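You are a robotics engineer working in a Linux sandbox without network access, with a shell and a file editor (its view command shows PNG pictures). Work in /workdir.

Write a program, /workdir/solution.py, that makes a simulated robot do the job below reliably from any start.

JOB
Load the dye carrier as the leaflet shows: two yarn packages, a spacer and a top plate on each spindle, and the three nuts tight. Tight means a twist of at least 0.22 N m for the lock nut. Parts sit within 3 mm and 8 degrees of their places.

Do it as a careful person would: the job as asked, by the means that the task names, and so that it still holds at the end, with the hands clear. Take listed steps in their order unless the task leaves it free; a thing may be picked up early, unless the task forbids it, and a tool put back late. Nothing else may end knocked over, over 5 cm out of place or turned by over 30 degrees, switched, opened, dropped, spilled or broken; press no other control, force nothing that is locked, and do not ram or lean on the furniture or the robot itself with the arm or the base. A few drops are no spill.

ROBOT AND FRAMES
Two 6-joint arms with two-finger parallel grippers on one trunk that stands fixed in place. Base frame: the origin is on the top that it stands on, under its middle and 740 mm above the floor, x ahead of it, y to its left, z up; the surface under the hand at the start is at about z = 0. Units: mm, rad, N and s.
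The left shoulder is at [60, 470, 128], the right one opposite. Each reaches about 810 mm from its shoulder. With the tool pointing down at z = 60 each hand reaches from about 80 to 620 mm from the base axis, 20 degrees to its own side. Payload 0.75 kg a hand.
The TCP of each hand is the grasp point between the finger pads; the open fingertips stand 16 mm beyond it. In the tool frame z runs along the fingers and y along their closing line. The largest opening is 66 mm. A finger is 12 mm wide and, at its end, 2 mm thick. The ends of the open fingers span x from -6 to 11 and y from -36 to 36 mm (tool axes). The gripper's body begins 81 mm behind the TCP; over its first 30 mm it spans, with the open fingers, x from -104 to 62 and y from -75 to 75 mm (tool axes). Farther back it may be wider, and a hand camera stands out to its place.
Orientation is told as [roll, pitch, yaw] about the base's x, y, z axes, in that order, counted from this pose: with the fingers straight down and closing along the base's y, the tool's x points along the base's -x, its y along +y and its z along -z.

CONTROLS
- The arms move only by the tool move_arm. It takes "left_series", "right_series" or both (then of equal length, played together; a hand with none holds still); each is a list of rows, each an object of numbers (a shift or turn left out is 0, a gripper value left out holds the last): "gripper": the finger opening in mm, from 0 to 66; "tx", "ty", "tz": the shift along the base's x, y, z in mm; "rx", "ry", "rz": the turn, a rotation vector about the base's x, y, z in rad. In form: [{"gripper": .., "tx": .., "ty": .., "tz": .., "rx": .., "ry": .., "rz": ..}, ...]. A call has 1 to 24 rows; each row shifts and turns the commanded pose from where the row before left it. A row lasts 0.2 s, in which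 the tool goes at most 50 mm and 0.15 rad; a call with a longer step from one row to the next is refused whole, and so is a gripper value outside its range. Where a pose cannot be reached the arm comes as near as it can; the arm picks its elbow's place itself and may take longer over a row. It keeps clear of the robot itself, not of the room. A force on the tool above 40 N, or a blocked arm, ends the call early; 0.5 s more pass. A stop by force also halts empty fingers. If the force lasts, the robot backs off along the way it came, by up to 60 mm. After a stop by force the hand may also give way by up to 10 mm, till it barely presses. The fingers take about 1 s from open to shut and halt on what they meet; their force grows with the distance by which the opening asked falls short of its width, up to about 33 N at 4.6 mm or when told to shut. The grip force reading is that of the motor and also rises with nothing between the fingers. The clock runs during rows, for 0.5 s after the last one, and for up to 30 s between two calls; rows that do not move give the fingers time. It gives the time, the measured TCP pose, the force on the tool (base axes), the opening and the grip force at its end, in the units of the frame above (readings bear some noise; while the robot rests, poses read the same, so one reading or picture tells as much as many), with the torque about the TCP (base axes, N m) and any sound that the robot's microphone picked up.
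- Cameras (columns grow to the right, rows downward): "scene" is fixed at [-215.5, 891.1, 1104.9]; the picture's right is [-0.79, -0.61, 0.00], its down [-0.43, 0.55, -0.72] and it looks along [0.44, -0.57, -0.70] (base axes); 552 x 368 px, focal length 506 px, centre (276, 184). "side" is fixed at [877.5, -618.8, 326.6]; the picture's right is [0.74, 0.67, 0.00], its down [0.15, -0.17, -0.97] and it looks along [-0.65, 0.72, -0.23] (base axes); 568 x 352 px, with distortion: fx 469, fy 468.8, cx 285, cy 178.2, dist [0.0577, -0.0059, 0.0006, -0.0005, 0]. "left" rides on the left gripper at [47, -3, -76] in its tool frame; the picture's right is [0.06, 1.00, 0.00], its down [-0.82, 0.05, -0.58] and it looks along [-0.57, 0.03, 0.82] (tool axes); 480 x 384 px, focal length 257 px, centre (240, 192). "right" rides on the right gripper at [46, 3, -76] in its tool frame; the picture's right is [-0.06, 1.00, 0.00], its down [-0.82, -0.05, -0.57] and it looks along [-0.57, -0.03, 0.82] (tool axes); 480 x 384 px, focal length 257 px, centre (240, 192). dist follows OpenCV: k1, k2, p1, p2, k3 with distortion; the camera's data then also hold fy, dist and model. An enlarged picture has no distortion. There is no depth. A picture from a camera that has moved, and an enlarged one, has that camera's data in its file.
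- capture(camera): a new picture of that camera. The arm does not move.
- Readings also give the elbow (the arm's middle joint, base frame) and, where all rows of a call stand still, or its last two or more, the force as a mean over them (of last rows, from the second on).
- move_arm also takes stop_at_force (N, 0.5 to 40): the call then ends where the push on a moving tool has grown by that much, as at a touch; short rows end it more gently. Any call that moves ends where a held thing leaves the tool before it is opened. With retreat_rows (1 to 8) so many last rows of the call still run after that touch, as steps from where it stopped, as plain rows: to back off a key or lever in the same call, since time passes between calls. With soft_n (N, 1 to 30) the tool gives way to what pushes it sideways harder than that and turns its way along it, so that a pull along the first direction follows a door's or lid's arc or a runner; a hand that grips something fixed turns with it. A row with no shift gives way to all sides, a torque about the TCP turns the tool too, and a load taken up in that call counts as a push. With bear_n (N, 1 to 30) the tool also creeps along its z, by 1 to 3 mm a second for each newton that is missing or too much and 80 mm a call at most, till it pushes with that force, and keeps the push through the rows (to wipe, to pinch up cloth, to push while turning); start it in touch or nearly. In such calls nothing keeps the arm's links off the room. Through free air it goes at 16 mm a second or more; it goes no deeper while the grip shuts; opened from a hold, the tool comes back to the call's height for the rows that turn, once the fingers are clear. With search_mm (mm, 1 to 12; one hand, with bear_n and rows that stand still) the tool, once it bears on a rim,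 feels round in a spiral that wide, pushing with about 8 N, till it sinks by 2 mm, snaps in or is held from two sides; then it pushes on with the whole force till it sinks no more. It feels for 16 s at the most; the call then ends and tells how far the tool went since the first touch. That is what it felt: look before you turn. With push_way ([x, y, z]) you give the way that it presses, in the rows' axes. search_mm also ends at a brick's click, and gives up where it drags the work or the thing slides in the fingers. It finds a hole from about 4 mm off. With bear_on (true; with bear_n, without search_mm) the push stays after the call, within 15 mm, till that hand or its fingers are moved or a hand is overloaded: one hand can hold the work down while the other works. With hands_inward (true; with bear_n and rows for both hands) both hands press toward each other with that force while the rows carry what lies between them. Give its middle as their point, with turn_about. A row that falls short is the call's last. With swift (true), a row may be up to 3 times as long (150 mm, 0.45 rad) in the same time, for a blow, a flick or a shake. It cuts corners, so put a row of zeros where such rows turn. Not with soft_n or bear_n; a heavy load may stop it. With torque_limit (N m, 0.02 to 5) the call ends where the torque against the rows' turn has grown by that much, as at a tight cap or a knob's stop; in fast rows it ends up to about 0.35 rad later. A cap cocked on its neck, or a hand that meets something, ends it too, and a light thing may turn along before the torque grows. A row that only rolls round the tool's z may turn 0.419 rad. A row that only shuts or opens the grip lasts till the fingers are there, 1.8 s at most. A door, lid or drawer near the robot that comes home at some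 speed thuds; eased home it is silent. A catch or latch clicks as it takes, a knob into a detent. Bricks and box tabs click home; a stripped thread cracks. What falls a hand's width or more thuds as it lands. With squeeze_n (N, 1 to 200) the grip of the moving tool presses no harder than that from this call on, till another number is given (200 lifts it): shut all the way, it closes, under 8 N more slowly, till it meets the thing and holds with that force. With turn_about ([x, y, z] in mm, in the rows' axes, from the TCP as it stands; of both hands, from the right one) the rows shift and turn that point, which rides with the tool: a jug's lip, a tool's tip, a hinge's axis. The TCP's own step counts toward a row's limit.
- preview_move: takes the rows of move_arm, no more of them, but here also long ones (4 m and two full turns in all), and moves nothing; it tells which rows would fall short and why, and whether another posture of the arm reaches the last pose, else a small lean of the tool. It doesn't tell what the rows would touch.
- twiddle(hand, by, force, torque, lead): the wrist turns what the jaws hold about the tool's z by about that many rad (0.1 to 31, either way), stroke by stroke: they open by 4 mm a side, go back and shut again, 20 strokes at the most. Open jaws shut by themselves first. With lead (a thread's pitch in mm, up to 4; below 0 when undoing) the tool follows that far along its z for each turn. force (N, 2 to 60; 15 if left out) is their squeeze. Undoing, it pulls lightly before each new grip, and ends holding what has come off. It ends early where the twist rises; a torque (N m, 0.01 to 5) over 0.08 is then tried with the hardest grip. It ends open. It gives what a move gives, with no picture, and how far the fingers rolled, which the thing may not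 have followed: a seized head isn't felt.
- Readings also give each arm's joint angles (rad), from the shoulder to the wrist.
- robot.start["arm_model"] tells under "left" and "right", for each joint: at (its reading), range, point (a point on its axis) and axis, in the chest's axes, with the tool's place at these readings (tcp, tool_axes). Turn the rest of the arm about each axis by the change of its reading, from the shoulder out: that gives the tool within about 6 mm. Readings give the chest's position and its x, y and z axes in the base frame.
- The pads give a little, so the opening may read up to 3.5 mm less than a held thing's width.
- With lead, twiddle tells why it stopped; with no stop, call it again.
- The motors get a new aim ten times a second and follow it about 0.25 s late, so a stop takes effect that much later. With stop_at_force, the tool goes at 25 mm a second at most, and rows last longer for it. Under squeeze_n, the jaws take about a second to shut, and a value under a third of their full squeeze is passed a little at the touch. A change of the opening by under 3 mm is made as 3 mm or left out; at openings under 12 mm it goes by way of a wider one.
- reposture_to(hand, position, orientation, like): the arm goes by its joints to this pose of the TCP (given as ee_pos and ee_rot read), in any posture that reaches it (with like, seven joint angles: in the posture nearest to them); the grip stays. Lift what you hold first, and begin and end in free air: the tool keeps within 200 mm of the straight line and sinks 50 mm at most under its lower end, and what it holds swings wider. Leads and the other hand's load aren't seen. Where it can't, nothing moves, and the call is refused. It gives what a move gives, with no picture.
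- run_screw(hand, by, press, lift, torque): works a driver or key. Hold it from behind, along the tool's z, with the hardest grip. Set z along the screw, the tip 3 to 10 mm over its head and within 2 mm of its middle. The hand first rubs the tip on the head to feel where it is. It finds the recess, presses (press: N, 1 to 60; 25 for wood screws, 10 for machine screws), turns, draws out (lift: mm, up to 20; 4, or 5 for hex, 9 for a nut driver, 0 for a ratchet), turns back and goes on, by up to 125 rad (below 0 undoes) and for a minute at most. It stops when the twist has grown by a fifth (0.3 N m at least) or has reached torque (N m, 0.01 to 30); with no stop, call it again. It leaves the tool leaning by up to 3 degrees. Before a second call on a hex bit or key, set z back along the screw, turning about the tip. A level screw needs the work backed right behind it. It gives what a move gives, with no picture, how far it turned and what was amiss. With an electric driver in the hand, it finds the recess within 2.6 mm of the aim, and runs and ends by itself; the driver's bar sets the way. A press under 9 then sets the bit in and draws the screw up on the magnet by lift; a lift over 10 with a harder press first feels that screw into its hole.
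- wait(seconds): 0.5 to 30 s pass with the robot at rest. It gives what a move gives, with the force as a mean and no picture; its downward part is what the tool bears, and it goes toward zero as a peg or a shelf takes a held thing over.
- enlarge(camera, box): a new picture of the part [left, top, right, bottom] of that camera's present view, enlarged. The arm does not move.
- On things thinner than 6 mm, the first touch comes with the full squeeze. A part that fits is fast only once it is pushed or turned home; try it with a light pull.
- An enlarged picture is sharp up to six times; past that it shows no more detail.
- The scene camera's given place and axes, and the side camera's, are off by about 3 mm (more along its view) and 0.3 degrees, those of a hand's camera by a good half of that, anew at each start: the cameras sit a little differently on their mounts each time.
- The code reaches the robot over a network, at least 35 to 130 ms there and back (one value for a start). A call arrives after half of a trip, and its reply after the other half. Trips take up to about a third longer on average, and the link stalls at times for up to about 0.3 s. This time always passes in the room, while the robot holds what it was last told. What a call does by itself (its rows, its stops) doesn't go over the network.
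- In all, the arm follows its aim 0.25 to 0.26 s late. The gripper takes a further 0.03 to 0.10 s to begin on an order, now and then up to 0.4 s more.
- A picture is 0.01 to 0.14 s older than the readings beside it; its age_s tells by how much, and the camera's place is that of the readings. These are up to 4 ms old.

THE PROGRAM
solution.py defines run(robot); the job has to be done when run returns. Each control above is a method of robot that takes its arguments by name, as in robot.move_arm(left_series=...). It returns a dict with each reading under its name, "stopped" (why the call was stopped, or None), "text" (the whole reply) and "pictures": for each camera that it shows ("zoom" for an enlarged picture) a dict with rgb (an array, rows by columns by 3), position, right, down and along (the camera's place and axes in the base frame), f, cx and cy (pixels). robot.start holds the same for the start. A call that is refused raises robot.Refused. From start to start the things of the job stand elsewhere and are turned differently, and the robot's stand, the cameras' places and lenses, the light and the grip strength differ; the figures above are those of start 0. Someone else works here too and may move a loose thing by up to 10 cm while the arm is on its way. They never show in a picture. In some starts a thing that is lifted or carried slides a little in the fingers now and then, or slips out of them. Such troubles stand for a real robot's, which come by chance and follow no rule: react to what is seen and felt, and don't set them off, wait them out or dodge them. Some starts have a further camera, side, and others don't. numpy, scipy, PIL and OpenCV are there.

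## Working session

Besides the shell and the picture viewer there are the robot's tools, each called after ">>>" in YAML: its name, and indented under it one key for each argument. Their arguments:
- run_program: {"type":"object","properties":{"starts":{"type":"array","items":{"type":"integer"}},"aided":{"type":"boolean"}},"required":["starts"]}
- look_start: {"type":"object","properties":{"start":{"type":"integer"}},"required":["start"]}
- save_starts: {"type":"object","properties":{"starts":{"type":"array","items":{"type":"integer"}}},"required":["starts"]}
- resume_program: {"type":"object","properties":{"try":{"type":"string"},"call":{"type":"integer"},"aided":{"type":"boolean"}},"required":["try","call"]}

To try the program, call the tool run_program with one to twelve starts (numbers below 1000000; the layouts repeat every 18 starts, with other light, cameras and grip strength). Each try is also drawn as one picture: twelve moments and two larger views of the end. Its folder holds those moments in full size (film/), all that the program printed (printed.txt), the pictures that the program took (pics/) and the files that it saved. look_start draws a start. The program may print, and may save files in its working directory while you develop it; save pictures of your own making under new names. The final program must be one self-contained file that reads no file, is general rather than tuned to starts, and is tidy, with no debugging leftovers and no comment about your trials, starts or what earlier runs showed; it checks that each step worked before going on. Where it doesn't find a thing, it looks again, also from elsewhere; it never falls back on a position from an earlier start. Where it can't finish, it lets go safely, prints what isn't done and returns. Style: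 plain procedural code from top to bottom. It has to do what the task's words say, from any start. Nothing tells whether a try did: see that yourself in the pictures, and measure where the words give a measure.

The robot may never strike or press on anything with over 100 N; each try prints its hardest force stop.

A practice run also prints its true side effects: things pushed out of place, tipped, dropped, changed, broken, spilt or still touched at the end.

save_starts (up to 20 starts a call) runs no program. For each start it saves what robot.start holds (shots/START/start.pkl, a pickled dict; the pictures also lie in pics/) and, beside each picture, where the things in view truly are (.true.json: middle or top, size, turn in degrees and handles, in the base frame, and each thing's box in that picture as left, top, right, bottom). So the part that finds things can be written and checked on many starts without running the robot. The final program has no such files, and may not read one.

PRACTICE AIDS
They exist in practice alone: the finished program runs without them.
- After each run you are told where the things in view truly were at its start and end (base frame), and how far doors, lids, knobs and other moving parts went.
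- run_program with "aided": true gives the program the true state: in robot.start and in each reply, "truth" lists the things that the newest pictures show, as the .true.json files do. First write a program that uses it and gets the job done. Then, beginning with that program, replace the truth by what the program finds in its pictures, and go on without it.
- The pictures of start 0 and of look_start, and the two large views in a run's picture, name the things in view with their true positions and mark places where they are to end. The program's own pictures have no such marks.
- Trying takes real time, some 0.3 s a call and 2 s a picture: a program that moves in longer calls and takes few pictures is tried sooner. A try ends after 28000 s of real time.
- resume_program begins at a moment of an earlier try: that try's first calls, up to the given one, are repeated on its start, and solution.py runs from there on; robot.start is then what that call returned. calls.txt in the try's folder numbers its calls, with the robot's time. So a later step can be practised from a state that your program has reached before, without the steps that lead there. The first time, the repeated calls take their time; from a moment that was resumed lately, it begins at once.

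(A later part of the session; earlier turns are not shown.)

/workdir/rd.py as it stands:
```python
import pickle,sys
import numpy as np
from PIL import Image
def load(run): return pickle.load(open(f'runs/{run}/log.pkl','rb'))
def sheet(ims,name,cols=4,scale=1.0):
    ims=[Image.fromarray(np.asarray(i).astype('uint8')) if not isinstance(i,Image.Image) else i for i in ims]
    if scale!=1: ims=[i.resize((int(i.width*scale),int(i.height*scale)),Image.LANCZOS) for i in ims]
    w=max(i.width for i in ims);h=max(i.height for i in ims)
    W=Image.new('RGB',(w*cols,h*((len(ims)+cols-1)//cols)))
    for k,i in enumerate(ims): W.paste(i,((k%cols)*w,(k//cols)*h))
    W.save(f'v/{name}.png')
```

```bash
cd /workdir && cut -c1-200 runs/021*/printed.txt | grep -v -e ' seen ' -e ' flat ' | head -130; tail -5 runs/021*/calls.txt | cut -c1-250
```

```text
restored ('016_start33', 155)
  1 242 TIGHTEN {'hand': 'right', 'index': 2, 'tilt': np.float64(0.4537856055185257), 'heading': np.float64(0.8726646259971648), 'span': np.float64(0.6452822576607213)}
  5 247   carrier [-0.9   1.64  0.  ] -0.22 0.41
  5 247   fit nut [490.01  -3.07 183.22] [0. 0. 1.] 0.46 1.00
  7 250   carrier [0.33 0.51 0.  ] 0.23 0.44
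  7 250   fit nut [490.2   -2.48 182.99] [0. 0. 1.] 0.45 0.98
  9 252   carrier [ 0.81 -0.29  0.  ] -0.09 0.42
  9 252   fit nut [490.86  -2.83 182.62] [ 0. -0.  1.] 0.43 1.00
  9 252   offset [1.75 0.36 1.28] [('dye ', [424.0, -17.0, 90.0], -89.0), ('lock', [482.0, -17.0, 176.0], 175.0)]
 10 257   stroke -0.65 [0.12 2.07 0.5 ] -0.00 [ 4.6  3.  -4.2] 29.10
 11 261   stroke 0.65 [ 0.03 -0.06  0.91] -0.01 [-7.9 -7.4 -2.7] 42.10
 12 261   carrier [-0.47 -0.5   0.  ] -0.39 0.43
 12 261   fit nut [490.53  -3.55 182.19] [ 0. -0.  1.] 0.43 1.00
 12 261   offset [1.04 0.36 0.77] [('dye ', [424.0, -18.0, 90.0], -90.0), ('lock', [482.0, -18.0, 176.0], 103.0)]
 13 266   stroke -0.65 [-0.88  2.07 -0.32] 0.01 [1.6 2.5 6.3] 28.60
 14 269   stroke 0.64 [-0.21 -0.13  0.46] -0.02 [-8.2 -5.5 -2.3] 41.70
 15 269   carrier [-0.42 -0.17  0.  ] -0.32 0.41
 15 269   fit nut [490.28  -3.91 181.51] [0. 0. 1.] 0.45 0.98
 15 269   offset [0.59 0.27 0.74] [('dye ', [424.0, -18.0, 90.0], -90.0), ('lock', [482.0, -18.0, 176.0], 27.0)]
 16 274   stroke -0.66 [ 0.57  2.87 -0.22] 0.03 [-5.8 -8.6  1.6] 28.80
 17 277   stroke 0.65 [ 0.4  -0.32  1.18] -0.06 [-10.2  -7.1  -2.9] 41.90
 18 277   carrier [ 0.52 -0.09  0.  ] -0.33 0.42
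 18 277   fit nut [490.58  -4.38 181.27] [0. 0. 1.] 0.41 1.00
 18 277   offset [ 0.87 -0.87  1.16] [('dye ', [425.0, -19.0, 90.0], -91.0), ('lock', [483.0, -19.0, 175.0], -46.0)]
 19 282   stroke -0.65 [-0.23  2.52  0.52] 0.00 [0.3 1.6 4.2] 28.80
 20 285   stroke 0.64 [ 1.44 -0.03  2.27] -0.02 [-5.5 -5.3 -1.9] 41.90
 21 285   carrier [-0.16 -0.45  0.  ] -0.17 0.40
 21 285   fit nut [490.5   -5.12 180.61] [ 0. -0.  1.] 0.42 1.00
 21 285   offset [2.33 0.09 2.47] [('dye ', [425.0, -19.0, 90.0], -91.0), ('lock', [483.0, -19.0, 175.0], -114.0)]
 22 289   stroke -0.65 [-0.63  2.1   1.37] 0.06 [-2.1 -2.7  4.1] 28.60
 23 293   stroke 0.64 [-0.64  0.57  2.37] -0.06 [-3.9 -2.4 -0.7] 41.70
 24 293   carrier [ 0.4  -0.56  0.  ] -0.39 0.41
 24 293   fit nut [491.1   -6.16 180.61] [ 0. -0.  1.] 0.43 0.99
 24 293   offset [0.13 0.12 1.86] [('dye ', [425.0, -19.0, 90.0], -91.0), ('lock', [483.0, -20.0, 175.0], 177.0)]
 25 298   stroke -0.66 [-1.38  1.79 -0.09] 0.04 [-4.2 -5.9  1.1] 29.10
 26 301   stroke 0.64 [-0.56 -1.65  0.89] -0.05 [-4.2 -2.4  0.3] 42.10
 27 301   carrier [-0.01 -0.21  0.  ] -0.33 0.41
 27 301   fit nut [491.1   -6.86 180.56] [0. 0. 1.] 0.43 0.98
 27 301   offset [-0.08 -1.66  0.64] [('dye ', [425.0, -19.0, 90.0], -91.0), ('lock', [483.0, -21.0, 175.0], 104.0)]
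 28 306   stroke -0.65 [-1.2   0.93  0.45] 0.02 [-4.6 -5.2  1.1] 28.60
 29 309   stroke 0.65 [-0.97  0.75  2.07] -0.01 [-4.5 -3.3 -1.1] 41.50
 30 309   carrier [-0.05 -0.19  0.  ] -0.01 0.40
 30 309   fit nut [491.03  -6.71 180.17] [-0.  0.  1.] 0.42 0.95
 30 309   offset [-0.59  0.79  2.28] [('dye ', [425.0, -19.0, 90.0], -91.0), ('lock', [483.0, -21.0, 174.0], 29.0)]
 31 314   stroke -0.66 [-0.56  2.82  0.9 ] 0.09 [-5.9 -7.9  3.3] 28.80
 32 317   stroke 0.64 [ 0.13 -1.08  0.31] -0.05 [-7.1 -5.5 -2.7] 41.90
 33 317   carrier [ 0.37 -0.48  0.  ] -0.58 0.41
 33 317   fit nut [491.4   -7.96 180.05] [0. 0. 1.] 0.44 0.97
 33 317   offset [ 1.07 -1.49 -0.16] [('dye ', [425.0, -20.0, 90.0], -92.0), ('lock', [483.0, -22.0, 174.0], -46.0)]
 34 321   stroke -0.65 [-0.28  1.65  0.13] 0.04 [-4.8 -5.3  3.8] 28.80
 35 325   stroke 0.65 [-0.66  0.16 -0.36] -0.05 [-9.2 -6.6 -4. ] 41.90
 36 325   carrier [ 0.11 -0.17  0.  ] 0.06 0.42
 36 325   fit nut [491.32  -7.88 179.69] [0. 0. 1.] 0.44 0.90
 36 325   offset [-0.37  0.05 -0.11] [('dye ', [425.0, -20.0, 90.0], -92.0), ('lock', [483.0, -22.0, 174.0], -114.0)]
 37 329   stroke -0.66 [-1.38  1.32 -1.87] 0.07 [-4.9 -7.3  1.3] 28.60
 38 332   stroke 0.64 [-0.35  0.38  0.13] -0.05 [-9.9 -7.3 -3.3] 41.70
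 39 332   carrier [0.08 0.2  0.  ] -0.05 0.41
 39 332   fit nut [491.45  -7.79 179.45] [0. 0. 1.] 0.43 0.91
 39 332   offset [-0.35  0.31  0.41] [('dye ', [425.0, -20.0, 90.0], -92.0), ('lock', [483.0, -22.0, 173.0], 176.0)]
 40 337   stroke -0.66 [-0.7   2.33 -0.92] 0.01 [ 0.8 -0.1  6.5] 29.10
 41 340   stroke 0.65 [-0.31 -1.48 -1.26] -0.00 [-9.7 -8.  -4.5] 42.10
 42 340   carrier [-0.08 -0.32  0.  ] 0.02 0.42
 42 340   fit nut [491.4   -8.19 179.28] [0. 0. 1.] 0.46 0.90
 42 340   offset [ 0.04 -1.42 -1.28] [('dye ', [425.0, -20.0, 90.0], -92.0), ('lock', [483.0, -22.0, 173.0], 103.0)]
 43 344   stroke -0.66 [-0.34  2.31 -1.38] 0.07 [-3.8 -6.1  1.5] 28.60
 44 348   stroke 0.64 [ 0.41  0.36 -0.39] -0.04 [-10.3  -7.1  -3.4] 41.70
 45 348   carrier [-0.17  0.05  0.  ] -0.20 0.40
 45 348   fit nut [491.29  -8.06 178.46] [-0.  0.  1.] 0.44 0.99
 45 348   offset [0.99 0.53 0.21] [('dye ', [425.0, -20.0, 90.0], -92.0), ('lock', [483.0, -23.0, 173.0], 26.0)]
 46 352   stroke -0.66 [ 0.47  3.08 -1.66] -0.02 [ 0.1 -2.5  2.5] 28.80
 47 356   stroke 0.64 [1.04 0.03 1.2 ] -0.03 [-7.8 -5.7 -1.7] 41.90
 48 356   carrier [ 0.15 -0.07  0.  ] -0.24 0.41
 48 356   fit nut [491.41  -8.62 178.31] [0. 0. 1.] 0.46 0.97
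 48 356   offset [ 1.38 -0.13  1.15] [('dye ', [426.0, -21.0, 90.0], -92.0), ('lock', [484.0, -23.0, 172.0], -47.0)]
 49 360   stroke -0.66 [-0.74  2.18 -0.42] 0.09 [ 0.2 -0.6  3.7] 28.90
 50 364   stroke 0.65 [-0.42  0.25  0.08] -0.05 [-10.1  -7.7  -3.5] 41.90
 51 364   carrier [ 0.09 -0.2   0.  ] 0.08 0.40
 51 364   fit nut [491.44  -8.64 178.21] [-0.  0.  1.] 0.44 0.94
 51 364   offset [-0.27  0.15  0.11] [('dye ', [426.0, -21.0, 90.0], -92.0), ('lock', [484.0, -23.0, 172.0], -115.0)]
 52 368   stroke -0.66 [-0.02  1.53  0.37] 0.08 [-4.5 -5.6  3.1] 28.60
 53 372   stroke 0.65 [ 0.3  -0.25  0.24] -0.01 [-7.7 -4.7 -2.4] 41.70
 54 372   carrier [-0.04 -0.06  0.  ] -0.02 0.40
 54 372   fit nut [491.35  -8.86 177.96] [0. 0. 1.] 0.41 0.94
 54 372   offset [ 0.5  -0.21  0.4 ] [('dye ', [426.0, -21.0, 90.0], -92.0), ('lock', [484.0, -23.0, 172.0], 176.0)]
 55 376   stroke -0.66 [-0.56  1.6  -0.64] -0.04 [1.5 1.3 2.8] 29.20
 56 380   stroke 0.64 [-0.28 -0.64  0.19] -0.04 [-10.1  -7.1  -4.1] 42.10
 57 380   carrier [-0.02  0.22  0.  ] -0.07 0.39
 57 380   fit nut [491.49  -8.63 177.65] [0. 0. 1.] 0.40 0.95
 57 380   offset [-0.24 -0.61  0.53] [('dye ', [426.0, -21.0, 90.0], -92.0), ('lock', [484.0, -23.0, 172.0], 102.0)]
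 58 384   stroke -0.66 [-0.29  2.41 -0.93] 0.07 [-5.5 -7.8  2.5] 28.60
 59 388   stroke 0.65 [ 2.14 -0.05 -0.02] -0.05 [-7.2 -4.6 -1.7] 41.70
 60 388   carrier [-0.14 -0.08  0.  ] -0.00 0.40
 60 388   fit nut [491.23  -8.79 177.27] [-0.  0.  1.] 0.40 0.96
 60 388   offset [2.43 0.08 0.25] [('dye ', [426.0, -21.0, 90.0], -92.0), ('lock', [484.0, -23.0, 171.0], 26.0)]
 61 392   stroke -0.66 [-0.2   2.64 -3.02] 0.07 [-0.1 -1.4  2.8] 28.80
 62 396   stroke 0.64 [ 0.12 -0.72  0.4 ] -0.04 [-7.  -5.3 -1.7] 41.90
 63 396   carrier [ 0.04 -0.06  0.  ] -0.03 0.39
 63 396   fit nut [491.29  -8.72 176.99] [0. 0. 1.] 0.39 0.94
 63 396   offset [ 0.35 -0.76  0.59] [('dye ', [426.0, -21.0, 90.0], -92.0), ('lock', [484.0, -23.0, 171.0], -47.0)]
 64 401   stroke -0.66 [-0.07  2.52 -0.6 ] 0.03 [-5.  -7.4  2.1] 28.90
 65 404   stroke 0.65 [-1.13 -0.24  0.66] -0.03 [-9.  -6.5 -3. ] 41.90
 66 404   carrier [ 0.27 -0.1   0.  ] -0.06 0.39
 66 404   fit nut [491.54  -9.01 176.81] [-0.  0.  1.] 0.37 0.87
 66 404   offset [-0.91 -0.51  0.73] [('dye ', [426.0, -21.0, 90.0], -92.0), ('lock', [484.0, -23.0, 171.0], -116.0)]
 67 409   stroke -0.66 [ 0.1   2.86 -0.34] 0.06 [-6.  -7.3  3.7] 28.60
 68 412   stroke 0.65 [-0.58  0.59 -0.76] -0.07 [-9.2 -6.7 -3. ] 41.70
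 69 412   carrier [-0.08 -0.14  0.  ] -0.15 0.39
 69 412   fit nut [491.59  -9.34 176.6 ] [0. 0. 1.] 0.33 0.88
 69 412   offset [-0.23  0.66 -0.74] [('dye ', [426.0, -21.0, 90.0], -93.0), ('lock', [484.0, -24.0, 170.0], 172.0)]
 70 416   stroke -0.66 [0.24 2.79 0.38] 0.01 [-1.9 -3.4  4. ] 28.90
 71 420   stroke 0.65 [ 0.31 -0.72 -0.47] -0.07 [-7.3 -5.1 -1.4] 41.90
 72 420   carrier [ 0.17 -0.75  0.  ] -0.43 0.37
 72 420   fit nut [491.85 -10.56 175.98] [-0.  0.  1.] 0.30 0.95
 75 422   carrier [-2.02 -2.48  0.  ] 1.72 0.12
113 460 again [433.59 -11.25   0.  ] 2.06 0.49
113 460 TIGHTEN {'hand': 'right', 'index': 2, 'tilt': np.float64(0.4188790204786391), 'heading': np.float64(0.8726646259971648), 'span': np.float64(0.6816148963552024)}
117 496   carrier [1.09 2.87 0.  ] 0.16 0.44
117 496   fit nut [492.67  -9.84 176.61] [0. 0. 1.] 0.55 0.85
119 498   carrier [-0.42  0.39  0.  ] -0.21 0.46
119 498   fit nut [492.38  -9.7  176.59] [0. 0. 1.] 0.37 0.97
121 501   carrier [ 0.48 -0.29  0.  ] -0.23 0.42
121 501   fit nut [492.91 -10.18 176.18] [ 0. -0.  1.] 0.31 0.93
121 501   offset [-5.87 -1.05 -6.36] [('dye ', [426.0, -21.0, 90.0], -93.0), ('lock', [484.0, -25.0, 170.0], 93.0)]
122 502   offset [-4.48 -1.01 -7.05] [('dye ', [426.0, -21.0, 90.0], -93.0), ('lock', [484.0, -25.0, 170.0], 93.0)]
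123 503   offset [-4.51 -0.47 -7.06] [('dye ', [426.0, -21.0, 90.0], -93.0), ('lock', [484.0, -25.0, 170.0], 93.0)]
127 506   carrier [ 0.03 -0.42  0.  ] -0.07 0.41
127 506   fit nut [492.93 -10.56 175.78] [ 0. -0.  1.] 0.30 0.97
127 506 travel right 2 64.09
165 544 again [433.67 -11.2    0.  ] 2.06 0.48
165 544 TIGHTEN {'hand': 'right', 'index': 2, 'tilt': np.float64(0.4188790204786391), 'heading': np.float64(0.8726646259971648), 'span': np.float64(0.6816148963552024)}
365 673.2 s move_arm
366 674.0 s move_arm
367 674.8 s move_arm
368 675.8 s move_arm
369 676.8 s move_arm
```

```bash
cd /workdir && python3 -c "
from rd import *
L=load('021_start33')
for i in (198,201,202,203,204,212,213,214,215):
    if i<len(L): print(i,L[i][0],{k:v for k,v in L[i][1].items() if 'series' not in k}); print(L[i][2]['text'][:1200]); print(L[i][2].keys() if i==203 else '')
"
```

```text
198 move_arm {'squeeze_n': 20, 'torque_limit': 0.17}
t: 661.9
left_ee_pos: [255.0, 462.4, 266.5]
left_ee_rot: [-0.019, -0.056, -0.05]
left_ft_force: [0.3, 0.6, -0.3]
left_ft_torque: [-0.01, -0.01, 0.07]
left_gripper_width: 66.0
left_grip_force: 0.1
left_joint angles: [0.016, -0.567, 0.0, 1.96, 0.021, 1.695, -0.033]
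left_elbow: [-51.0, 471.9, 413.1]
right_ee_pos: [492.0, -33.3, 169.7]
right_ee_rot: [-0.014, -0.384, 0.536]
right_ft_force: [-1.1, -0.3, 0.3]
right_ft_torque: [-0.03, -0.12, -0.05]
right_gripper_width: 28.9
right_grip_force: 19.0
right_joint angles: [0.831, 0.744, 0.0, 0.672, -0.124, 1.363, 0.298]
right_elbow: [226.9, -288.0, 308.9]
right joints allow a turn about the tool's z of: [2.618, -3.316]
chest position: [-0.0, -0.1, 128.1]
chest axes: [[1.0, 0.0, 0.0], [0.0, 1.0, 0.0], [0.0, 0.0, 1.0]]
stopped in row 10 (right hand): the torque grew by the amount asked; the commanded pose is now the measured one

201 capture {'camera': 'right'}
taken

202 move_arm {'squeeze_n': 200}
t: 666.8
left_ee_pos: [254.6, 462.5, 266.7]
left_ee_rot: [-0.019, -0.056, -0.05]
left_ft_force: [0.1, -0.6, -1.0]
left_mean force: [0.14, -0.2, 0.21]
left_ft_torque: [0.01, -0.01, 0.01]
left_gripper_width: 66.0
left_grip_force: 0.0
left_joint angles: [0.016, -0.569, 0.0, 1.96, 0.021, 1.695, -0.033]
left_elbow: [-51.0, 471.9, 413.1]
right_ee_pos: [490.8, -32.7, 169.5]
right_ee_rot: [0.019, -0.355, 0.942]
right_ft_force: [-5.4, -5.9, 0.0]
right_mean force: [-5.67, -5.99, -0.81]
right_ft_torque: [0.1, -0.14, 0.01]
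right_gripper_width: 28.5
right_grip_force: 32.8
right_joint angles: [0.766, 0.766, 0.0, 0.625, 0.08, 1.405, -0.18]
right_elbow: [241.2, -295.9, 303.0]
right joints allow a turn about the tool's z of: [3.142, -2.793]
chest position: [-0.0, -0.1, 128.1]
chest axes: [[1.0, 0.0, 0.0], [0.0, 1.0, 0.0], [0.0, 0.0, 1.0]]

203 move_arm {}
t: 667.6
left_ee_pos: [254.6, 462.5, 266.7]
left_ee_rot: [-0.019, -0.056, -0.05]
left_ft_force: [-0.2, -0.7, -1.0]
left_ft_torque: [0.04, 0.03, 0.0]
left_gripper_width: 66.0
left_grip_force: 0.1
left_joint angles: [0.016, -0.569, 0.0, 1.96, 0.021, 1.695, -0.033]
left_elbow: [-51.0, 471.9, 413.1]
right_ee_pos: [491.0, -32.5, 169.6]
right_ee_rot: [0.019, -0.354, 0.936]
right_ft_force: [-8.4, -8.7, -0.1]
right_ft_torque: [0.06, -0.25, 0.28]
right_gripper_width: 28.5
right_grip_force: 32.9
right_joint angles: [0.768, 0.77, 0.0, 0.618, 0.079, 1.41, -0.171]
right_elbow: [241.0, -295.1, 301.9]
right joints allow a turn about the tool's z of: [3.142, -2.793]
chest position: [-0.0, -0.1, 128.1]
chest axes: [[1.0, 0.0, 0.0], [0.0, 1.0, 0.0], [0.0, 0.0, 1.0]]
dict_keys(['stopped', 'text', 't', 'left_ee_pos', 'left_ee_rot', 'left_ft_force', 'left_ft_torque', 'left_gripper_width', 'left_grip_force', 'left_joint angles', 'left_elbow', 'right_ee_pos', 'right_ee_rot', 'right_ft_force', 'right_ft_torque', 'right_gripper_width', 'right_grip_force', 'right_joint angles', 'right_elbow', "right joints allow a turn about the tool's z of", 'chest position', 'chest axes', 'truth', 'pictures'])
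204 move_arm {}
t: 668.4
left_ee_pos: [254.6, 462.5, 266.7]
left_ee_rot: [-0.019, -0.056, -0.05]
left_ft_force: [0.0, -0.4, -0.6]
left_ft_torque: [0.0, 0.0, 0.01]
left_gripper_width: 66.0
left_grip_force: 0.0
left_joint angles: [0.016, -0.569, 0.0, 1.96, 0.021, 1.695, -0.033]
left_elbow: [-51.0, 471.9, 413.1]
right_ee_pos: [491.1, -32.5, 169.6]
right_ee_rot: [0.016, -0.35, 0.908]
right_ft_force: [-6.4, -7.5, -0.3]
right_ft_torque: [-0.03, -0.22, 0.24]
right_gripper_width: 28.5
right_grip_force: 32.5
right_joint angles: [0.773, 0.77, 0.0, 0.616, 0.063, 1.41, -0.138]
right_elbow: [239.9, -294.0, 302.0]
right joints allow a turn about the tool's z of: [3.142, -2.793]
chest position: [-0.0, -0.1, 128.1]
chest axes: [[1.0, 0.0, 0.0], [0.0, 1.0, 0.0], [0.0, 0.0, 1.0]]

212 move_arm {}
t: 674.8
left_ee_pos: [254.5, 462.5, 266.7]
left_ee_rot: [-0.019, -0.056, -0.05]
left_ft_force: [0.3, -0.6, 0.1]
left_ft_torque: [0.03, -0.01, 0.01]
left_gripper_width: 66.0
left_grip_force: 0.1
left_joint angles: [0.016, -0.569, 0.0, 1.96, 0.021, 1.695, -0.033]
left_elbow: [-51.0, 471.9, 413.1]
right_ee_pos: [491.9, -32.7, 169.0]
right_ee_rot: [0.012, -0.356, 0.663]
right_ft_force: [-3.6, -5.4, -0.4]
right_ft_torque: [0.08, -0.14, 0.27]
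right_gripper_width: 28.5
right_grip_force: 32.8
right_joint angles: [0.803, 0.759, 0.0, 0.637, -0.037, 1.389, 0.136]
right_elbow: [232.9, -290.1, 304.9]
right joints allow a turn about the tool's z of: [2.793, -3.142]
chest position: [-0.0, -0.1, 128.1]
chest axes: [[1.0, 0.0, 0.0], [0.0, 1.0, 0.0], [0.0, 0.0, 1.0]]

213 move_arm {'squeeze_n': 200}
t: 675.8
left_ee_pos: [254.5, 462.5, 266.7]
left_ee_rot: [-0.019, -0.056, -0.05]
left_ft_force: [0.1, -0.9, 0.1]
left_mean force: [0.22, -0.07, 0.08]
left_ft_torque: [0.01, 0.0, 0.0]
left_gripper_width: 66.0
left_grip_force: 0.1
left_joint angles: [0.016, -0.569, 0.0, 1.96, 0.021, 1.695, -0.033]
left_elbow: [-51.0, 471.9, 413.1]
right_ee_pos: [491.3, -32.4, 168.7]
right_ee_rot: [0.019, -0.356, 0.644]
right_ft_force: [0.1, -0.4, 1.3]
right_mean force: [-1.1, -1.54, 0.26]
right_ft_torque: [0.01, -0.04, 0.0]
right_gripper_width: 42.4
right_grip_force: 0.1
right_joint angles: [0.805, 0.757, 0.0, 0.641, -0.038, 1.389, 0.157]
right_elbow: [232.9, -290.1, 304.9]
right joints allow a turn about the tool's z of: [2.793, -3.142]
chest position: [-0.0, -0.1, 128.1]
chest axes: [[1.0, 0.0, 0.0], [0.0, 1.0, 0.0], [0.0, 0.0, 1.0]]

214 move_arm {}
t: 676.8
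left_ee_pos: [254.5, 462.5, 266.7]
left_ee_rot: [-0.019, -0.056, -0.05]
left_ft_force: [0.4, -0.2, -0.1]
left_ft_torque: [0.03, -0.04, -0.03]
left_gripper_width: 66.0
left_grip_force: 0.0
left_joint angles: [0.016, -0.569, 0.0, 1.96, 0.021, 1.695, -0.033]
left_elbow: [-51.0, 471.9, 413.1]
right_ee_pos: [492.2, -31.3, 193.2]
right_ee_rot: [0.019, -0.363, 0.649]
right_ft_force: [1.5, 1.5, 1.3]
right_ft_torque: [0.04, -0.09, 0.0]
right_gripper_width: 42.4
right_grip_force: 0.1
right_joint angles: [0.805, 0.81, 0.0, 0.464, -0.037, 1.506, 0.148]
right_elbow: [238.9, -284.1, 291.8]
right joints allow a turn about the tool's z of: [2.793, -3.142]
chest position: [-0.0, -0.1, 128.1]
chest axes: [[1.0, 0.0, 0.0], [0.0, 1.0, 0.0], [0.0, 0.0, 1.0]]
```

```bash
cd /workdir && python3 -c "
from rd import *
L=load('021_start33')
for i in range(196,len(L)):
    r=L[i][2]
    print(i,L[i][0],[(t['name'][:4],t['centre'],t['yaw'],{k:v for k,v in t.items() if k not in ('name','centre','yaw','box','size')}) for t in r.get('truth',[]) if 'carrier' in t['name'] or ('nut' in t['name'] and t['centre'][2]>100)], r.get('right_ee_rot'))
for run in ('017_start18','018_start18','015_start18'):
  print(run); print(open(f'runs/{run}/printed.txt').read()[-5000:])
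" | cut -c1-260
```

```text
196 move_arm [('dye ', [426.0, -22.0, 90.0], -94.0, {'tilt': 0, 'foot_top_z': [0.0, 180.0]}), ('lock', [484.0, -26.0, 168.0], -157.0, {'tilt': 0, 'foot_top_z': [160.0, 175.0]})] [0.072, -0.487, 1.465]
197 capture [('dye ', [426.0, -22.0, 90.0], -94.0, {'tilt': 0, 'foot_top_z': [0.0, 180.0]}), ('lock', [484.0, -26.0, 168.0], -157.0, {'tilt': 0, 'foot_top_z': [160.0, 175.0]})] None
198 move_arm [('dye ', [426.0, -22.0, 90.0], -94.0, {'tilt': 0, 'foot_top_z': [0.0, 180.0]}), ('lock', [484.0, -26.0, 167.0], 162.0, {'tilt': 0, 'foot_top_z': [160.0, 175.0]})] [-0.014, -0.384, 0.536]
199 reposture_to [('dye ', [426.0, -22.0, 90.0], -94.0, {'tilt': 0, 'foot_top_z': [0.0, 180.0]}), ('lock', [484.0, -26.0, 167.0], 162.0, {'tilt': 0, 'foot_top_z': [160.0, 175.0]})] [-0.014, -0.384, 0.537]
200 move_arm [('dye ', [426.0, -22.0, 90.0], -94.0, {'tilt': 0, 'foot_top_z': [0.0, 180.0]}), ('lock', [484.0, -26.0, 167.0], 162.0, {'tilt': 0, 'foot_top_z': [160.0, 175.0]})] [0.021, -0.354, 0.937]
201 capture [('dye ', [426.0, -22.0, 90.0], -94.0, {'tilt': 0, 'foot_top_z': [0.0, 180.0]}), ('lock', [484.0, -26.0, 167.0], 162.0, {'tilt': 0, 'foot_top_z': [160.0, 175.0]})] None
202 move_arm [('dye ', [426.0, -22.0, 90.0], -94.0, {'tilt': 0, 'foot_top_z': [0.0, 180.0]}), ('lock', [484.0, -26.0, 167.0], 162.0, {'tilt': 0, 'foot_top_z': [160.0, 175.0]})] [0.019, -0.355, 0.942]
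203 move_arm [('dye ', [426.0, -22.0, 90.0], -94.0, {'tilt': 0, 'foot_top_z': [0.0, 180.0]}), ('lock', [484.0, -26.0, 167.0], 162.0, {'tilt': 0, 'foot_top_z': [160.0, 175.0]})] [0.019, -0.354, 0.936]
204 move_arm [('dye ', [426.0, -22.0, 90.0], -94.0, {'tilt': 0, 'foot_top_z': [0.0, 180.0]}), ('lock', [484.0, -26.0, 167.0], 160.0, {'tilt': 0, 'foot_top_z': [160.0, 175.0]})] [0.016, -0.35, 0.908]
205 move_arm [('dye ', [426.0, -22.0, 90.0], -94.0, {'tilt': 0, 'foot_top_z': [0.0, 180.0]}), ('lock', [484.0, -26.0, 167.0], 160.0, {'tilt': 0, 'foot_top_z': [160.0, 175.0]})] [0.019, -0.351, 0.881]
206 move_arm [('dye ', [426.0, -22.0, 90.0], -94.0, {'tilt': 0, 'foot_top_z': [0.0, 180.0]}), ('lock', [484.0, -26.0, 167.0], 158.0, {'tilt': 0, 'foot_top_z': [160.0, 175.0]})] [0.014, -0.353, 0.848]
207 move_arm [('dye ', [426.0, -22.0, 90.0], -94.0, {'tilt': 0, 'foot_top_z': [0.0, 180.0]}), ('lock', [484.0, -26.0, 167.0], 158.0, {'tilt': 0, 'foot_top_z': [160.0, 175.0]})] [0.017, -0.353, 0.822]
208 move_arm [('dye ', [426.0, -22.0, 90.0], -94.0, {'tilt': 0, 'foot_top_z': [0.0, 180.0]}), ('lock', [484.0, -26.0, 167.0], 157.0, {'tilt': 0, 'foot_top_z': [160.0, 175.0]})] [0.014, -0.356, 0.787]
209 move_arm [('dye ', [426.0, -22.0, 90.0], -94.0, {'tilt': 0, 'foot_top_z': [0.0, 180.0]}), ('lock', [484.0, -26.0, 167.0], 157.0, {'tilt': 0, 'foot_top_z': [160.0, 175.0]})] [0.012, -0.356, 0.757]
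210 move_arm [('dye ', [426.0, -22.0, 90.0], -94.0, {'tilt': 0, 'foot_top_z': [0.0, 180.0]}), ('lock', [484.0, -26.0, 167.0], 156.0, {'tilt': 0, 'foot_top_z': [160.0, 175.0]})] [0.012, -0.356, 0.729]
211 move_arm [('dye ', [426.0, -22.0, 90.0], -94.0, {'tilt': 0, 'foot_top_z': [0.0, 180.0]}), ('lock', [484.0, -26.0, 167.0], 156.0, {'tilt': 0, 'foot_top_z': [160.0, 175.0]})] [0.012, -0.356, 0.698]
212 move_arm [('dye ', [426.0, -22.0, 90.0], -94.0, {'tilt': 0, 'foot_top_z': [0.0, 180.0]}), ('lock', [484.0, -26.0, 167.0], 156.0, {'tilt': 0, 'foot_top_z': [160.0, 175.0]})] [0.012, -0.356, 0.663]
213 move_arm [('dye ', [426.0, -22.0, 90.0], -94.0, {'tilt': 0, 'foot_top_z': [0.0, 180.0]}), ('lock', [484.0, -26.0, 167.0], 155.0, {'tilt': 0, 'foot_top_z': [160.0, 175.0]})] [0.019, -0.356, 0.644]
214 move_arm [('dye ', [426.0, -22.0, 90.0], -94.0, {'tilt': 0, 'foot_top_z': [0.0, 180.0]}), ('lock', [484.0, -26.0, 167.0], 155.0, {'tilt': 0, 'foot_top_z': [160.0, 175.0]})] [0.019, -0.363, 0.649]
017_start18
.0, 90.0], -88.0), ('lock', [415.0, 58.0, 167.0], 56.0)] [] None
 50 370 [-0.89  0.66  0.71 -0.04  1.77 -0.22] 0.03 [0.07 0.01 0.03] [ 2.6 -2.8  0.3] 0.00 [('dye ', [357.0, 56.0, 90.0], -88.0), ('lock', [415.0, 58.0, 167.0], 56.0)] [] None
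 51 371 [-0.89  0.66  0.71 -0.04  1.77 -0.19] 0.03 [0.09 0.   0.03] [ 4.4 -4.8  2.2] 0.00 [('dye ', [357.0, 56.0, 90.0], -88.0), ('lock', [415.0, 58.0, 167.0], 56.0)] [] None
 52 372 [-0.89  0.65  0.71 -0.04  1.77 -0.17] -0.00 [0.14 0.06 0.  ] [ 5.5 -6.7  3.8] 0.00 [('dye ', [357.0, 56.0, 90.0], -88.0), ('lock', [415.0, 58.0, 167.0], 56.0)] [] None
 54 373 [-0.89  0.65  0.7  -0.05  1.78 -0.14] 0.02 [-0.07 -0.11  0.02] [-4.6  4.8 -4.3] 0.00 [('dye ', [357.0, 56.0, 90.0], -88.0), ('lock', [415.0, 58.0, 167.0], 56.0)] [] None
 55 374 [-0.89  0.65  0.7  -0.05  1.78 -0.12] 0.01 [-0.1  -0.13  0.01] [-4.6  5.7 -3.5] 0.00 [('dye ', [357.0, 56.0, 90.0], -88.0), ('lock', [415.0, 58.0, 167.0], 56.0)] [] None
 56 374 [-0.89  0.65  0.69 -0.05  1.78 -0.09] 0.02 [-0.08 -0.1   0.02] [-6.1  6.4 -4.8] 0.00 [('dye ', [357.0, 56.0, 90.0], -88.0), ('lock', [415.0, 58.0, 167.0], 56.0)] [] None
 58 375 [-0.89  0.65  0.69 -0.05  1.78 -0.07] -0.01 [ 0.11  0.07 -0.01] [ 1.1 -1.   0.6] 0.00 [('dye ', [357.0, 56.0, 90.0], -88.0), ('lock', [415.0, 58.0, 167.0], 56.0)] [] None
 59 376 [-0.89  0.65  0.69 -0.05  1.79 -0.04] 0.03 [-0.12 -0.09  0.03] [-4.2  3.9 -4.3] 0.00 [('dye ', [357.0, 56.0, 90.0], -88.0), ('lock', [415.0, 58.0, 167.0], 56.0)] [] None
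 60 377 [-0.89  0.65  0.69 -0.05  1.79 -0.02] 0.01 [0.1  0.11 0.01] [ 2.  -2.7  1.3] 0.00 [('dye ', [357.0, 56.0, 90.0], -88.0), ('lock', [415.0, 58.0, 167.0], 56.0)] [] None
 62 378 [-0.89  0.65  0.68 -0.05  1.8   0.01] 0.02 [-0.1  -0.1   0.02] [-6.1  6.6 -5.1] 0.00 [('dye ', [357.0, 56.0, 90.0], -88.0), ('lock', [415.0, 58.0, 167.0], 56.0)] [] None
 63 379 [-0.89  0.65  0.68 -0.06  1.8   0.03] 0.02 [ 0.   -0.03  0.02] [-3.9  3.1 -1.5] 0.00 [('dye ', [357.0, 56.0, 90.0], -88.0), ('lock', [415.0, 58.0, 167.0], 56.0)] [] None
 64 380 [-0.89  0.65  0.68 -0.06  1.8   0.06] -0.05 [-0.1  -0.05 -0.05] [-3.6  4.4 -2.8] 0.00 [('dye ', [357.0, 56.0, 90.0], -88.0), ('lock', [415.0, 58.0, 167.0], 56.0)] [] None
 66 380 [-0.89  0.65  0.68 -0.06  1.8   0.08] 0.02 [0.15 0.05 0.02] [ 2.  -1.   1.4] 0.00 [('dye ', [357.0, 56.0, 90.0], -88.0), ('lock', [415.0, 58.0, 167.0], 56.0)] [] None
 67 381 [-0.89  0.65  0.68 -0.06  1.8   0.11] 0.00 [0.   0.06 0.  ] [-0.6 -0.1  0.3] 0.00 [('dye ', [357.0, 56.0, 90.0], -88.0), ('lock', [415.0, 58.0, 167.0], 56.0)] [] None
 68 382 [-0.89  0.65  0.68 -0.06  1.8   0.13] -0.03 [ 0.14  0.04 -0.03] [ 1.6 -1.3  0.9] 0.00 [('dye ', [357.0, 56.0, 90.0], -88.0), ('lock', [415.0, 58.0, 167.0], 56.0)] [] None
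 70 383 [-0.89  0.66  0.65 -0.06  1.82  0.16] 0.07 [-0.14 -0.05  0.07] [-7.2  8.5 -4.2] 0.00 [('dye ', [357.0, 56.0, 90.0], -88.0), ('lock', [415.0, 58.0, 167.0], 56.0)] [] None
 71 384 [-0.89  0.66  0.65 -0.06  1.81  0.18] 0.02 [0.11 0.11 0.02] [ 3.5 -4.5  2.3] 0.00 [('dye ', [357.0, 56.0, 90.0], -88.0), ('lock', [415.0, 58.0, 167.0], 56.0)] [] None
 72 384 [-0.88  0.66  0.65 -0.06  1.82  0.21] 0.05 [-0.06 -0.09  0.05] [-7.2  8.2 -5. ] 0.00 [('dye ', [357.0, 56.0, 90.0], -88.0), ('lock', [415.0, 58.0, 167.0], 56.0)] [] None
 74 385 [-0.88  0.67  0.64 -0.06  1.83  0.23] -0.00 [-0.14 -0.07  0.  ] [-8.2  8.8 -6.3] 0.00 [('dye ', [357.0, 56.0, 90.0], -88.0), ('lock', [415.0, 58.0, 167.0], 56.0)] [] None
 75 386 [-0.88  0.67  0.64 -0.06  1.83  0.26] -0.00 [-0.12 -0.07  0.  ] [-8.   9.2 -4.7] 0.00 [('dye ', [357.0, 56.0, 90.0], -88.0), ('lock', [415.0, 58.0, 167.0], 56.0)] [] None
 76 387 [-0.88  0.67  0.64 -0.07  1.83  0.29] 0.01 [-0.1  -0.06  0.01] [-6.1  6.9 -3.5] 0.00 [('dye ', [357.0, 56.0, 90.0], -88.0), ('lock', [415.0, 58.0, 167.0], 56.0)] [] None
 78 388 [-0.88  0.67  0.64 -0.06  1.83  0.31] -0.01 [ 0.01  0.02 -0.01] [-1.5  0.8  0.4] 0.00 [('dye ', [357.0, 56.0, 90.0], -88.0), ('lock', [415.0, 58.0, 167.0], 56.0)] [] None
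 79 389 [-0.88  0.67  0.64 -0.06  1.83  0.33] 0.03 [-0.13 -0.07  0.03] [-5.7  7.1 -4. ] 0.00 [('dye ', [357.0, 56.0, 90.0], -88.0), ('lock', [415.0, 58.0, 167.0], 56.0)] [] None
 80 389 [-0.88  0.67  0.64 -0.07  1.83  0.36] 0.01 [-0.05 -0.07  0.01] [-4.2  5.2 -2.6] 0.00 [('dye ', [357.0, 56.0, 90.0], -88.0), ('lock', [415.0, 58.0, 167.0], 56.0)] [] None
 82 390 [-0.88  0.67  0.64 -0.07  1.83  0.38] 0.00 [0.03 0.03 0.  ] [-0.4  1.   1.2] 0.00 [('dye ', [357.0, 56.0, 90.0], -88.0), ('lock', [415.0, 58.0, 167.0], 56.0)] [] None
 83 391 [-0.88  0.69  0.61 -0.07  1.85  0.41] 0.03 [-0.08 -0.08  0.03] [-7.3  8.9 -5.2] 0.00 [('dye ', [357.0, 56.0, 90.0], -88.0), ('lock', [415.0, 58.0, 167.0], 56.0)] [] None
 84 392 [-0.88  0.69  0.62 -0.06  1.84  0.43] 0.02 [0.1  0.09 0.02] [ 3.8 -6.4  3.5] 0.00 [('dye ', [357.0, 56.0, 90.0], -88.0), ('lock', [415.0, 58.0, 167.0], 56.0)] [] None
 86 393   carrier [11.45 14.99  0.  ] 9.48 0.21
 86 393 [('dye ', [357.0, 56.0, 90.0], -88.0), ('lock', [415.0, 58.0, 167.0], 56.0)]
cpu 11.49526448

018_start18
30.0, 47.0, 90.0], -82.0), ('lock', [388.0, 55.0, 167.0], 53.0)] [] None
 18 344 0.330 0.294 0.46 [-0.11 -0.33  0.46] [-3.1  3.7 -2.3] [388.29  52.98 176.54] 28.50 [('dye ', [330.0, 47.0, 90.0], -82.0), ('lock', [388.0, 55.0, 167.0], 53.0)] [] None
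 19 345 0.360 0.329 0.32 [-0.04 -0.27  0.32] [ 4.6 -5.9  1. ] [387.76  51.93 175.47] 28.50 [('dye ', [330.0, 47.0, 90.0], -82.0), ('lock', [388.0, 55.0, 167.0], 52.0)] [] None
 21 346 0.390 0.359 0.33 [-0.24 -0.2   0.33] [-1.9  0.9 -2.2] [387.69  52.02 176.06] 28.50 [('dye ', [330.0, 47.0, 90.0], -82.0), ('lock', [387.0, 55.0, 168.0], 52.0)] [] None
 22 347 0.420 0.387 0.31 [-0.12 -0.26  0.31] [-0.6  0.6 -1. ] [387.69  51.71 175.87] 28.20 [('dye ', [330.0, 47.0, 90.0], -82.0), ('lock', [388.0, 55.0, 167.0], 52.0)] [] None
 23 348 0.450 0.411 0.34 [-0.26 -0.21  0.34] [-3.   1.9 -1.6] [387.95  51.69 175.39] 28.20 [('dye ', [330.0, 47.0, 90.0], -82.0), ('lock', [387.0, 55.0, 168.0], 51.0)] [] None
 25 348 0.480 0.439 0.44 [-0.2  -0.24  0.44] [-3.6  3.4 -1.4] [387.64  51.   175.64] 28.20 [('dye ', [330.0, 47.0, 90.0], -82.0), ('lock', [388.0, 55.0, 167.0], 51.0)] [] None
 26 350 0.510 0.469 0.39 [0.16 0.17 0.39] [  6.8 -10.1   9.1] [387.45  50.6  175.64] 28.20 [('dye ', [330.0, 47.0, 90.0], -82.0), ('lock', [388.0, 55.0, 167.0], 51.0)] [] None
 27 350 0.540 0.498 0.52 [-0.26 -0.28  0.52] [-3.1  0.3 -1.1] [387.41  50.65 175.29] 28.20 [('dye ', [330.0, 47.0, 90.0], -82.0), ('lock', [387.0, 55.0, 167.0], 50.0)] [] None
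 29 351 0.570 0.521 0.49 [-0.23 -0.28  0.49] [-3.1 -0.1 -1.5] [387.5   50.54 175.58] 28.20 [('dye ', [330.0, 47.0, 90.0], -82.0), ('lock', [387.0, 55.0, 168.0], 50.0)] [] None
 30 352 0.600 0.553 0.51 [-0.27 -0.33  0.51] [-3.1  0.4 -2.5] [386.83  50.53 175.59] 28.20 [('dye ', [330.0, 47.0, 90.0], -82.0), ('lock', [387.0, 56.0, 168.0], 49.0)] [] None
 31 353 0.630 0.603 0.15 [-0.23 -0.26  0.15] [-3.1  1.2 -2.2] [386.97  50.98 175.65] 27.60 [('dye ', [331.0, 48.0, 90.0], -81.0), ('lock', [388.0, 57.0, 167.0], 50.0)] [] None
 33 353 0.660 0.633 0.23 [-0.3  -0.22  0.23] [-1.7 -0.1 -1.6] [386.99  50.95 176.16] 27.30 [('dye ', [331.0, 48.0, 90.0], -81.0), ('lock', [388.0, 57.0, 167.0], 50.0)] [] None
 34 354 0.690 0.668 0.17 [-0.25 -0.2   0.17] [-1.4 -0.5 -0.8] [386.28  50.78 175.11] 27.00 [('dye ', [331.0, 48.0, 90.0], -81.0), ('lock', [388.0, 57.0, 168.0], 50.0)] [] None
 35 355 0.720 0.687 0.23 [-0.26 -0.26  0.23] [-4.5  2.6 -2.5] [386.57  50.4  175.07] 27.00 [('dye ', [331.0, 48.0, 90.0], -81.0), ('lock', [388.0, 57.0, 167.0], 50.0)] [] None
 37 356 0.750 0.718 0.30 [-0.27 -0.39  0.29] [-4.7  2.7 -2.3] [386.46  50.53 175.81] 26.70 [('dye ', [331.0, 48.0, 90.0], -81.0), ('lock', [388.0, 57.0, 167.0], 50.0)] [] None
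 38 357 0.780 0.755 0.07 [0.05 0.06 0.07] [ 4.2 -7.1  3.6] [385.77  49.69 175.91] 26.40 [('dye ', [331.0, 48.0, 90.0], -81.0), ('lock', [388.0, 57.0, 167.0], 50.0)] [] None
 39 358 0.810 0.774 0.28 [ 0.   -0.09  0.28] [ 3.5 -5.7  1.2] [385.6   49.91 175.34] 26.40 [('dye ', [331.0, 48.0, 90.0], -81.0), ('lock', [388.0, 57.0, 167.0], 50.0)] [] None
 41 358 0.840 0.814 0.16 [-0.25 -0.32  0.15] [-3.7  1.9 -8.2] [384.71  49.32 175.89] 25.80 [('dye ', [331.0, 48.0, 90.0], -81.0), ('lock', [388.0, 57.0, 167.0], 49.0)] [] None
 42 359 0.870 0.835 0.28 [-0.27 -0.26  0.28] [-6.9  3.9 -8.5] [384.61  48.58 175.78] 25.80 [('dye ', [331.0, 48.0, 90.0], -81.0), ('lock', [388.0, 57.0, 167.0], 49.0)] [] None
 43 360 0.900 0.886 -0.01 [-0.15 -0.18 -0.01] [-4.9  1.5 -5. ] [383.22  48.01 175.79] 24.90 [('dye ', [331.0, 48.0, 90.0], -81.0), ('lock', [388.0, 57.0, 167.0], 49.0)] [] None
 45 361 0.930 0.914 -0.00 [-0.21 -0.11  0.  ] [-4.1  0.5 -0.2] [382.99  47.83 175.79] 24.30 [('dye ', [331.0, 48.0, 90.0], -81.0), ('lock', [388.0, 57.0, 167.0], 49.0)] [] None
 46 362 0.960 0.940 0.01 [-0.25 -0.14  0.01] [-2.7 -1.4 -1. ] [381.6   47.27 175.81] 23.70 [('dye ', [331.0, 48.0, 90.0], -81.0), ('lock', [388.0, 57.0, 167.0], 49.0)] [] None
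 47 362 0.990 0.973 0.02 [-0.23 -0.11  0.02] [-3.7 -0.9 -0.1] [381.77  47.12 175.03] 23.40 [('dye ', [331.0, 48.0, 90.0], -81.0), ('lock', [388.0, 57.0, 167.0], 49.0)] [] None
 49 363 1.020 0.998 0.04 [-0.23 -0.14  0.04] [-2.2 -2.7 -0.2] [381.65  47.28 175.04] 23.10 [('dye ', [331.0, 48.0, 90.0], -81.0), ('lock', [388.0, 57.0, 167.0], 49.0)] [] None
 50 364 1.050 1.036 0.01 [-0.13 -0.05  0.01] [-5.3  4.5 -3.6] [377.3   44.79 175.84] 0.00 [('dye ', [333.0, 49.0, 90.0], -78.0), ('lock', [390.0, 61.0, 167.0], 52.0)] [] stopped in row 1 (left hand): the held thing left the tool; the commanded pose is now the 
 51 365 1.080 1.059 0.01 [0.12 0.02 0.01] [ 2.2 -2.5  1.5] [377.07  44.45 176.12] 0.00 [('dye ', [333.0, 49.0, 90.0], -78.0), ('lock', [390.0, 61.0, 167.0], 52.0)] [] None
 53 367   carrier [3.02 2.35 0.  ] 4.05 0.50
 53 367   fit nut [390.39  60.61 174.55] [0. 0. 1.] 0.42 1.00
 53 367 [('dye ', [333.0, 49.0, 90.0], -78.0), ('lock', [390.0, 61.0, 167.0], 52.0)]
.
.
.
.
.
.
.
.
.
.
.
.
.
.
.
.
.
.
.
.
.
.
.
.
.

cpu 2.856626267

015_start18
  0   0 travel left 1 119.59
  1   2 travel right 1 117.96
left hand would fall short: row 8, 9, 10, 11, 12, 13, 14, 15 (row 8: the arm would meet the robot's body; short by 29.0 mm and 0.506 rad; another posture of the arm reaches the last pose)
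right hand would fall short: row 11, 12, 13, 14, 15 (row 11: the arm would meet the robot's body; short by 6.0 mm and 0.175 rad; another posture of the arm reaches the last pose)
right hand would fall short: row 13, 14, 15, 16 (row 13: the arm would meet the robot's body; short by 42.0 mm and 0.122 rad; another posture of the arm reaches the last pose)
left hand would fall short: row 4 (row 4: the arm would meet the robot's body; short by 5.0 mm and 0.035 rad; another posture of the arm reaches the last pose)
[1.036, 0.25, 1.056, 0.11, 1.324, 2.928] True
[1.036, 0.25, 1.056, 0.11, 1.124, 2.928] True
[1.036, 0.25, 1.056, 0.11, 1.324, 2.928] True
[1.036, 0.25, 1.056, 0.11, 1.6, 2.928] True
[1.036, 0.25, 1.056, 0.11, 1.1, 3.03] True
cpu 4.374723193
```

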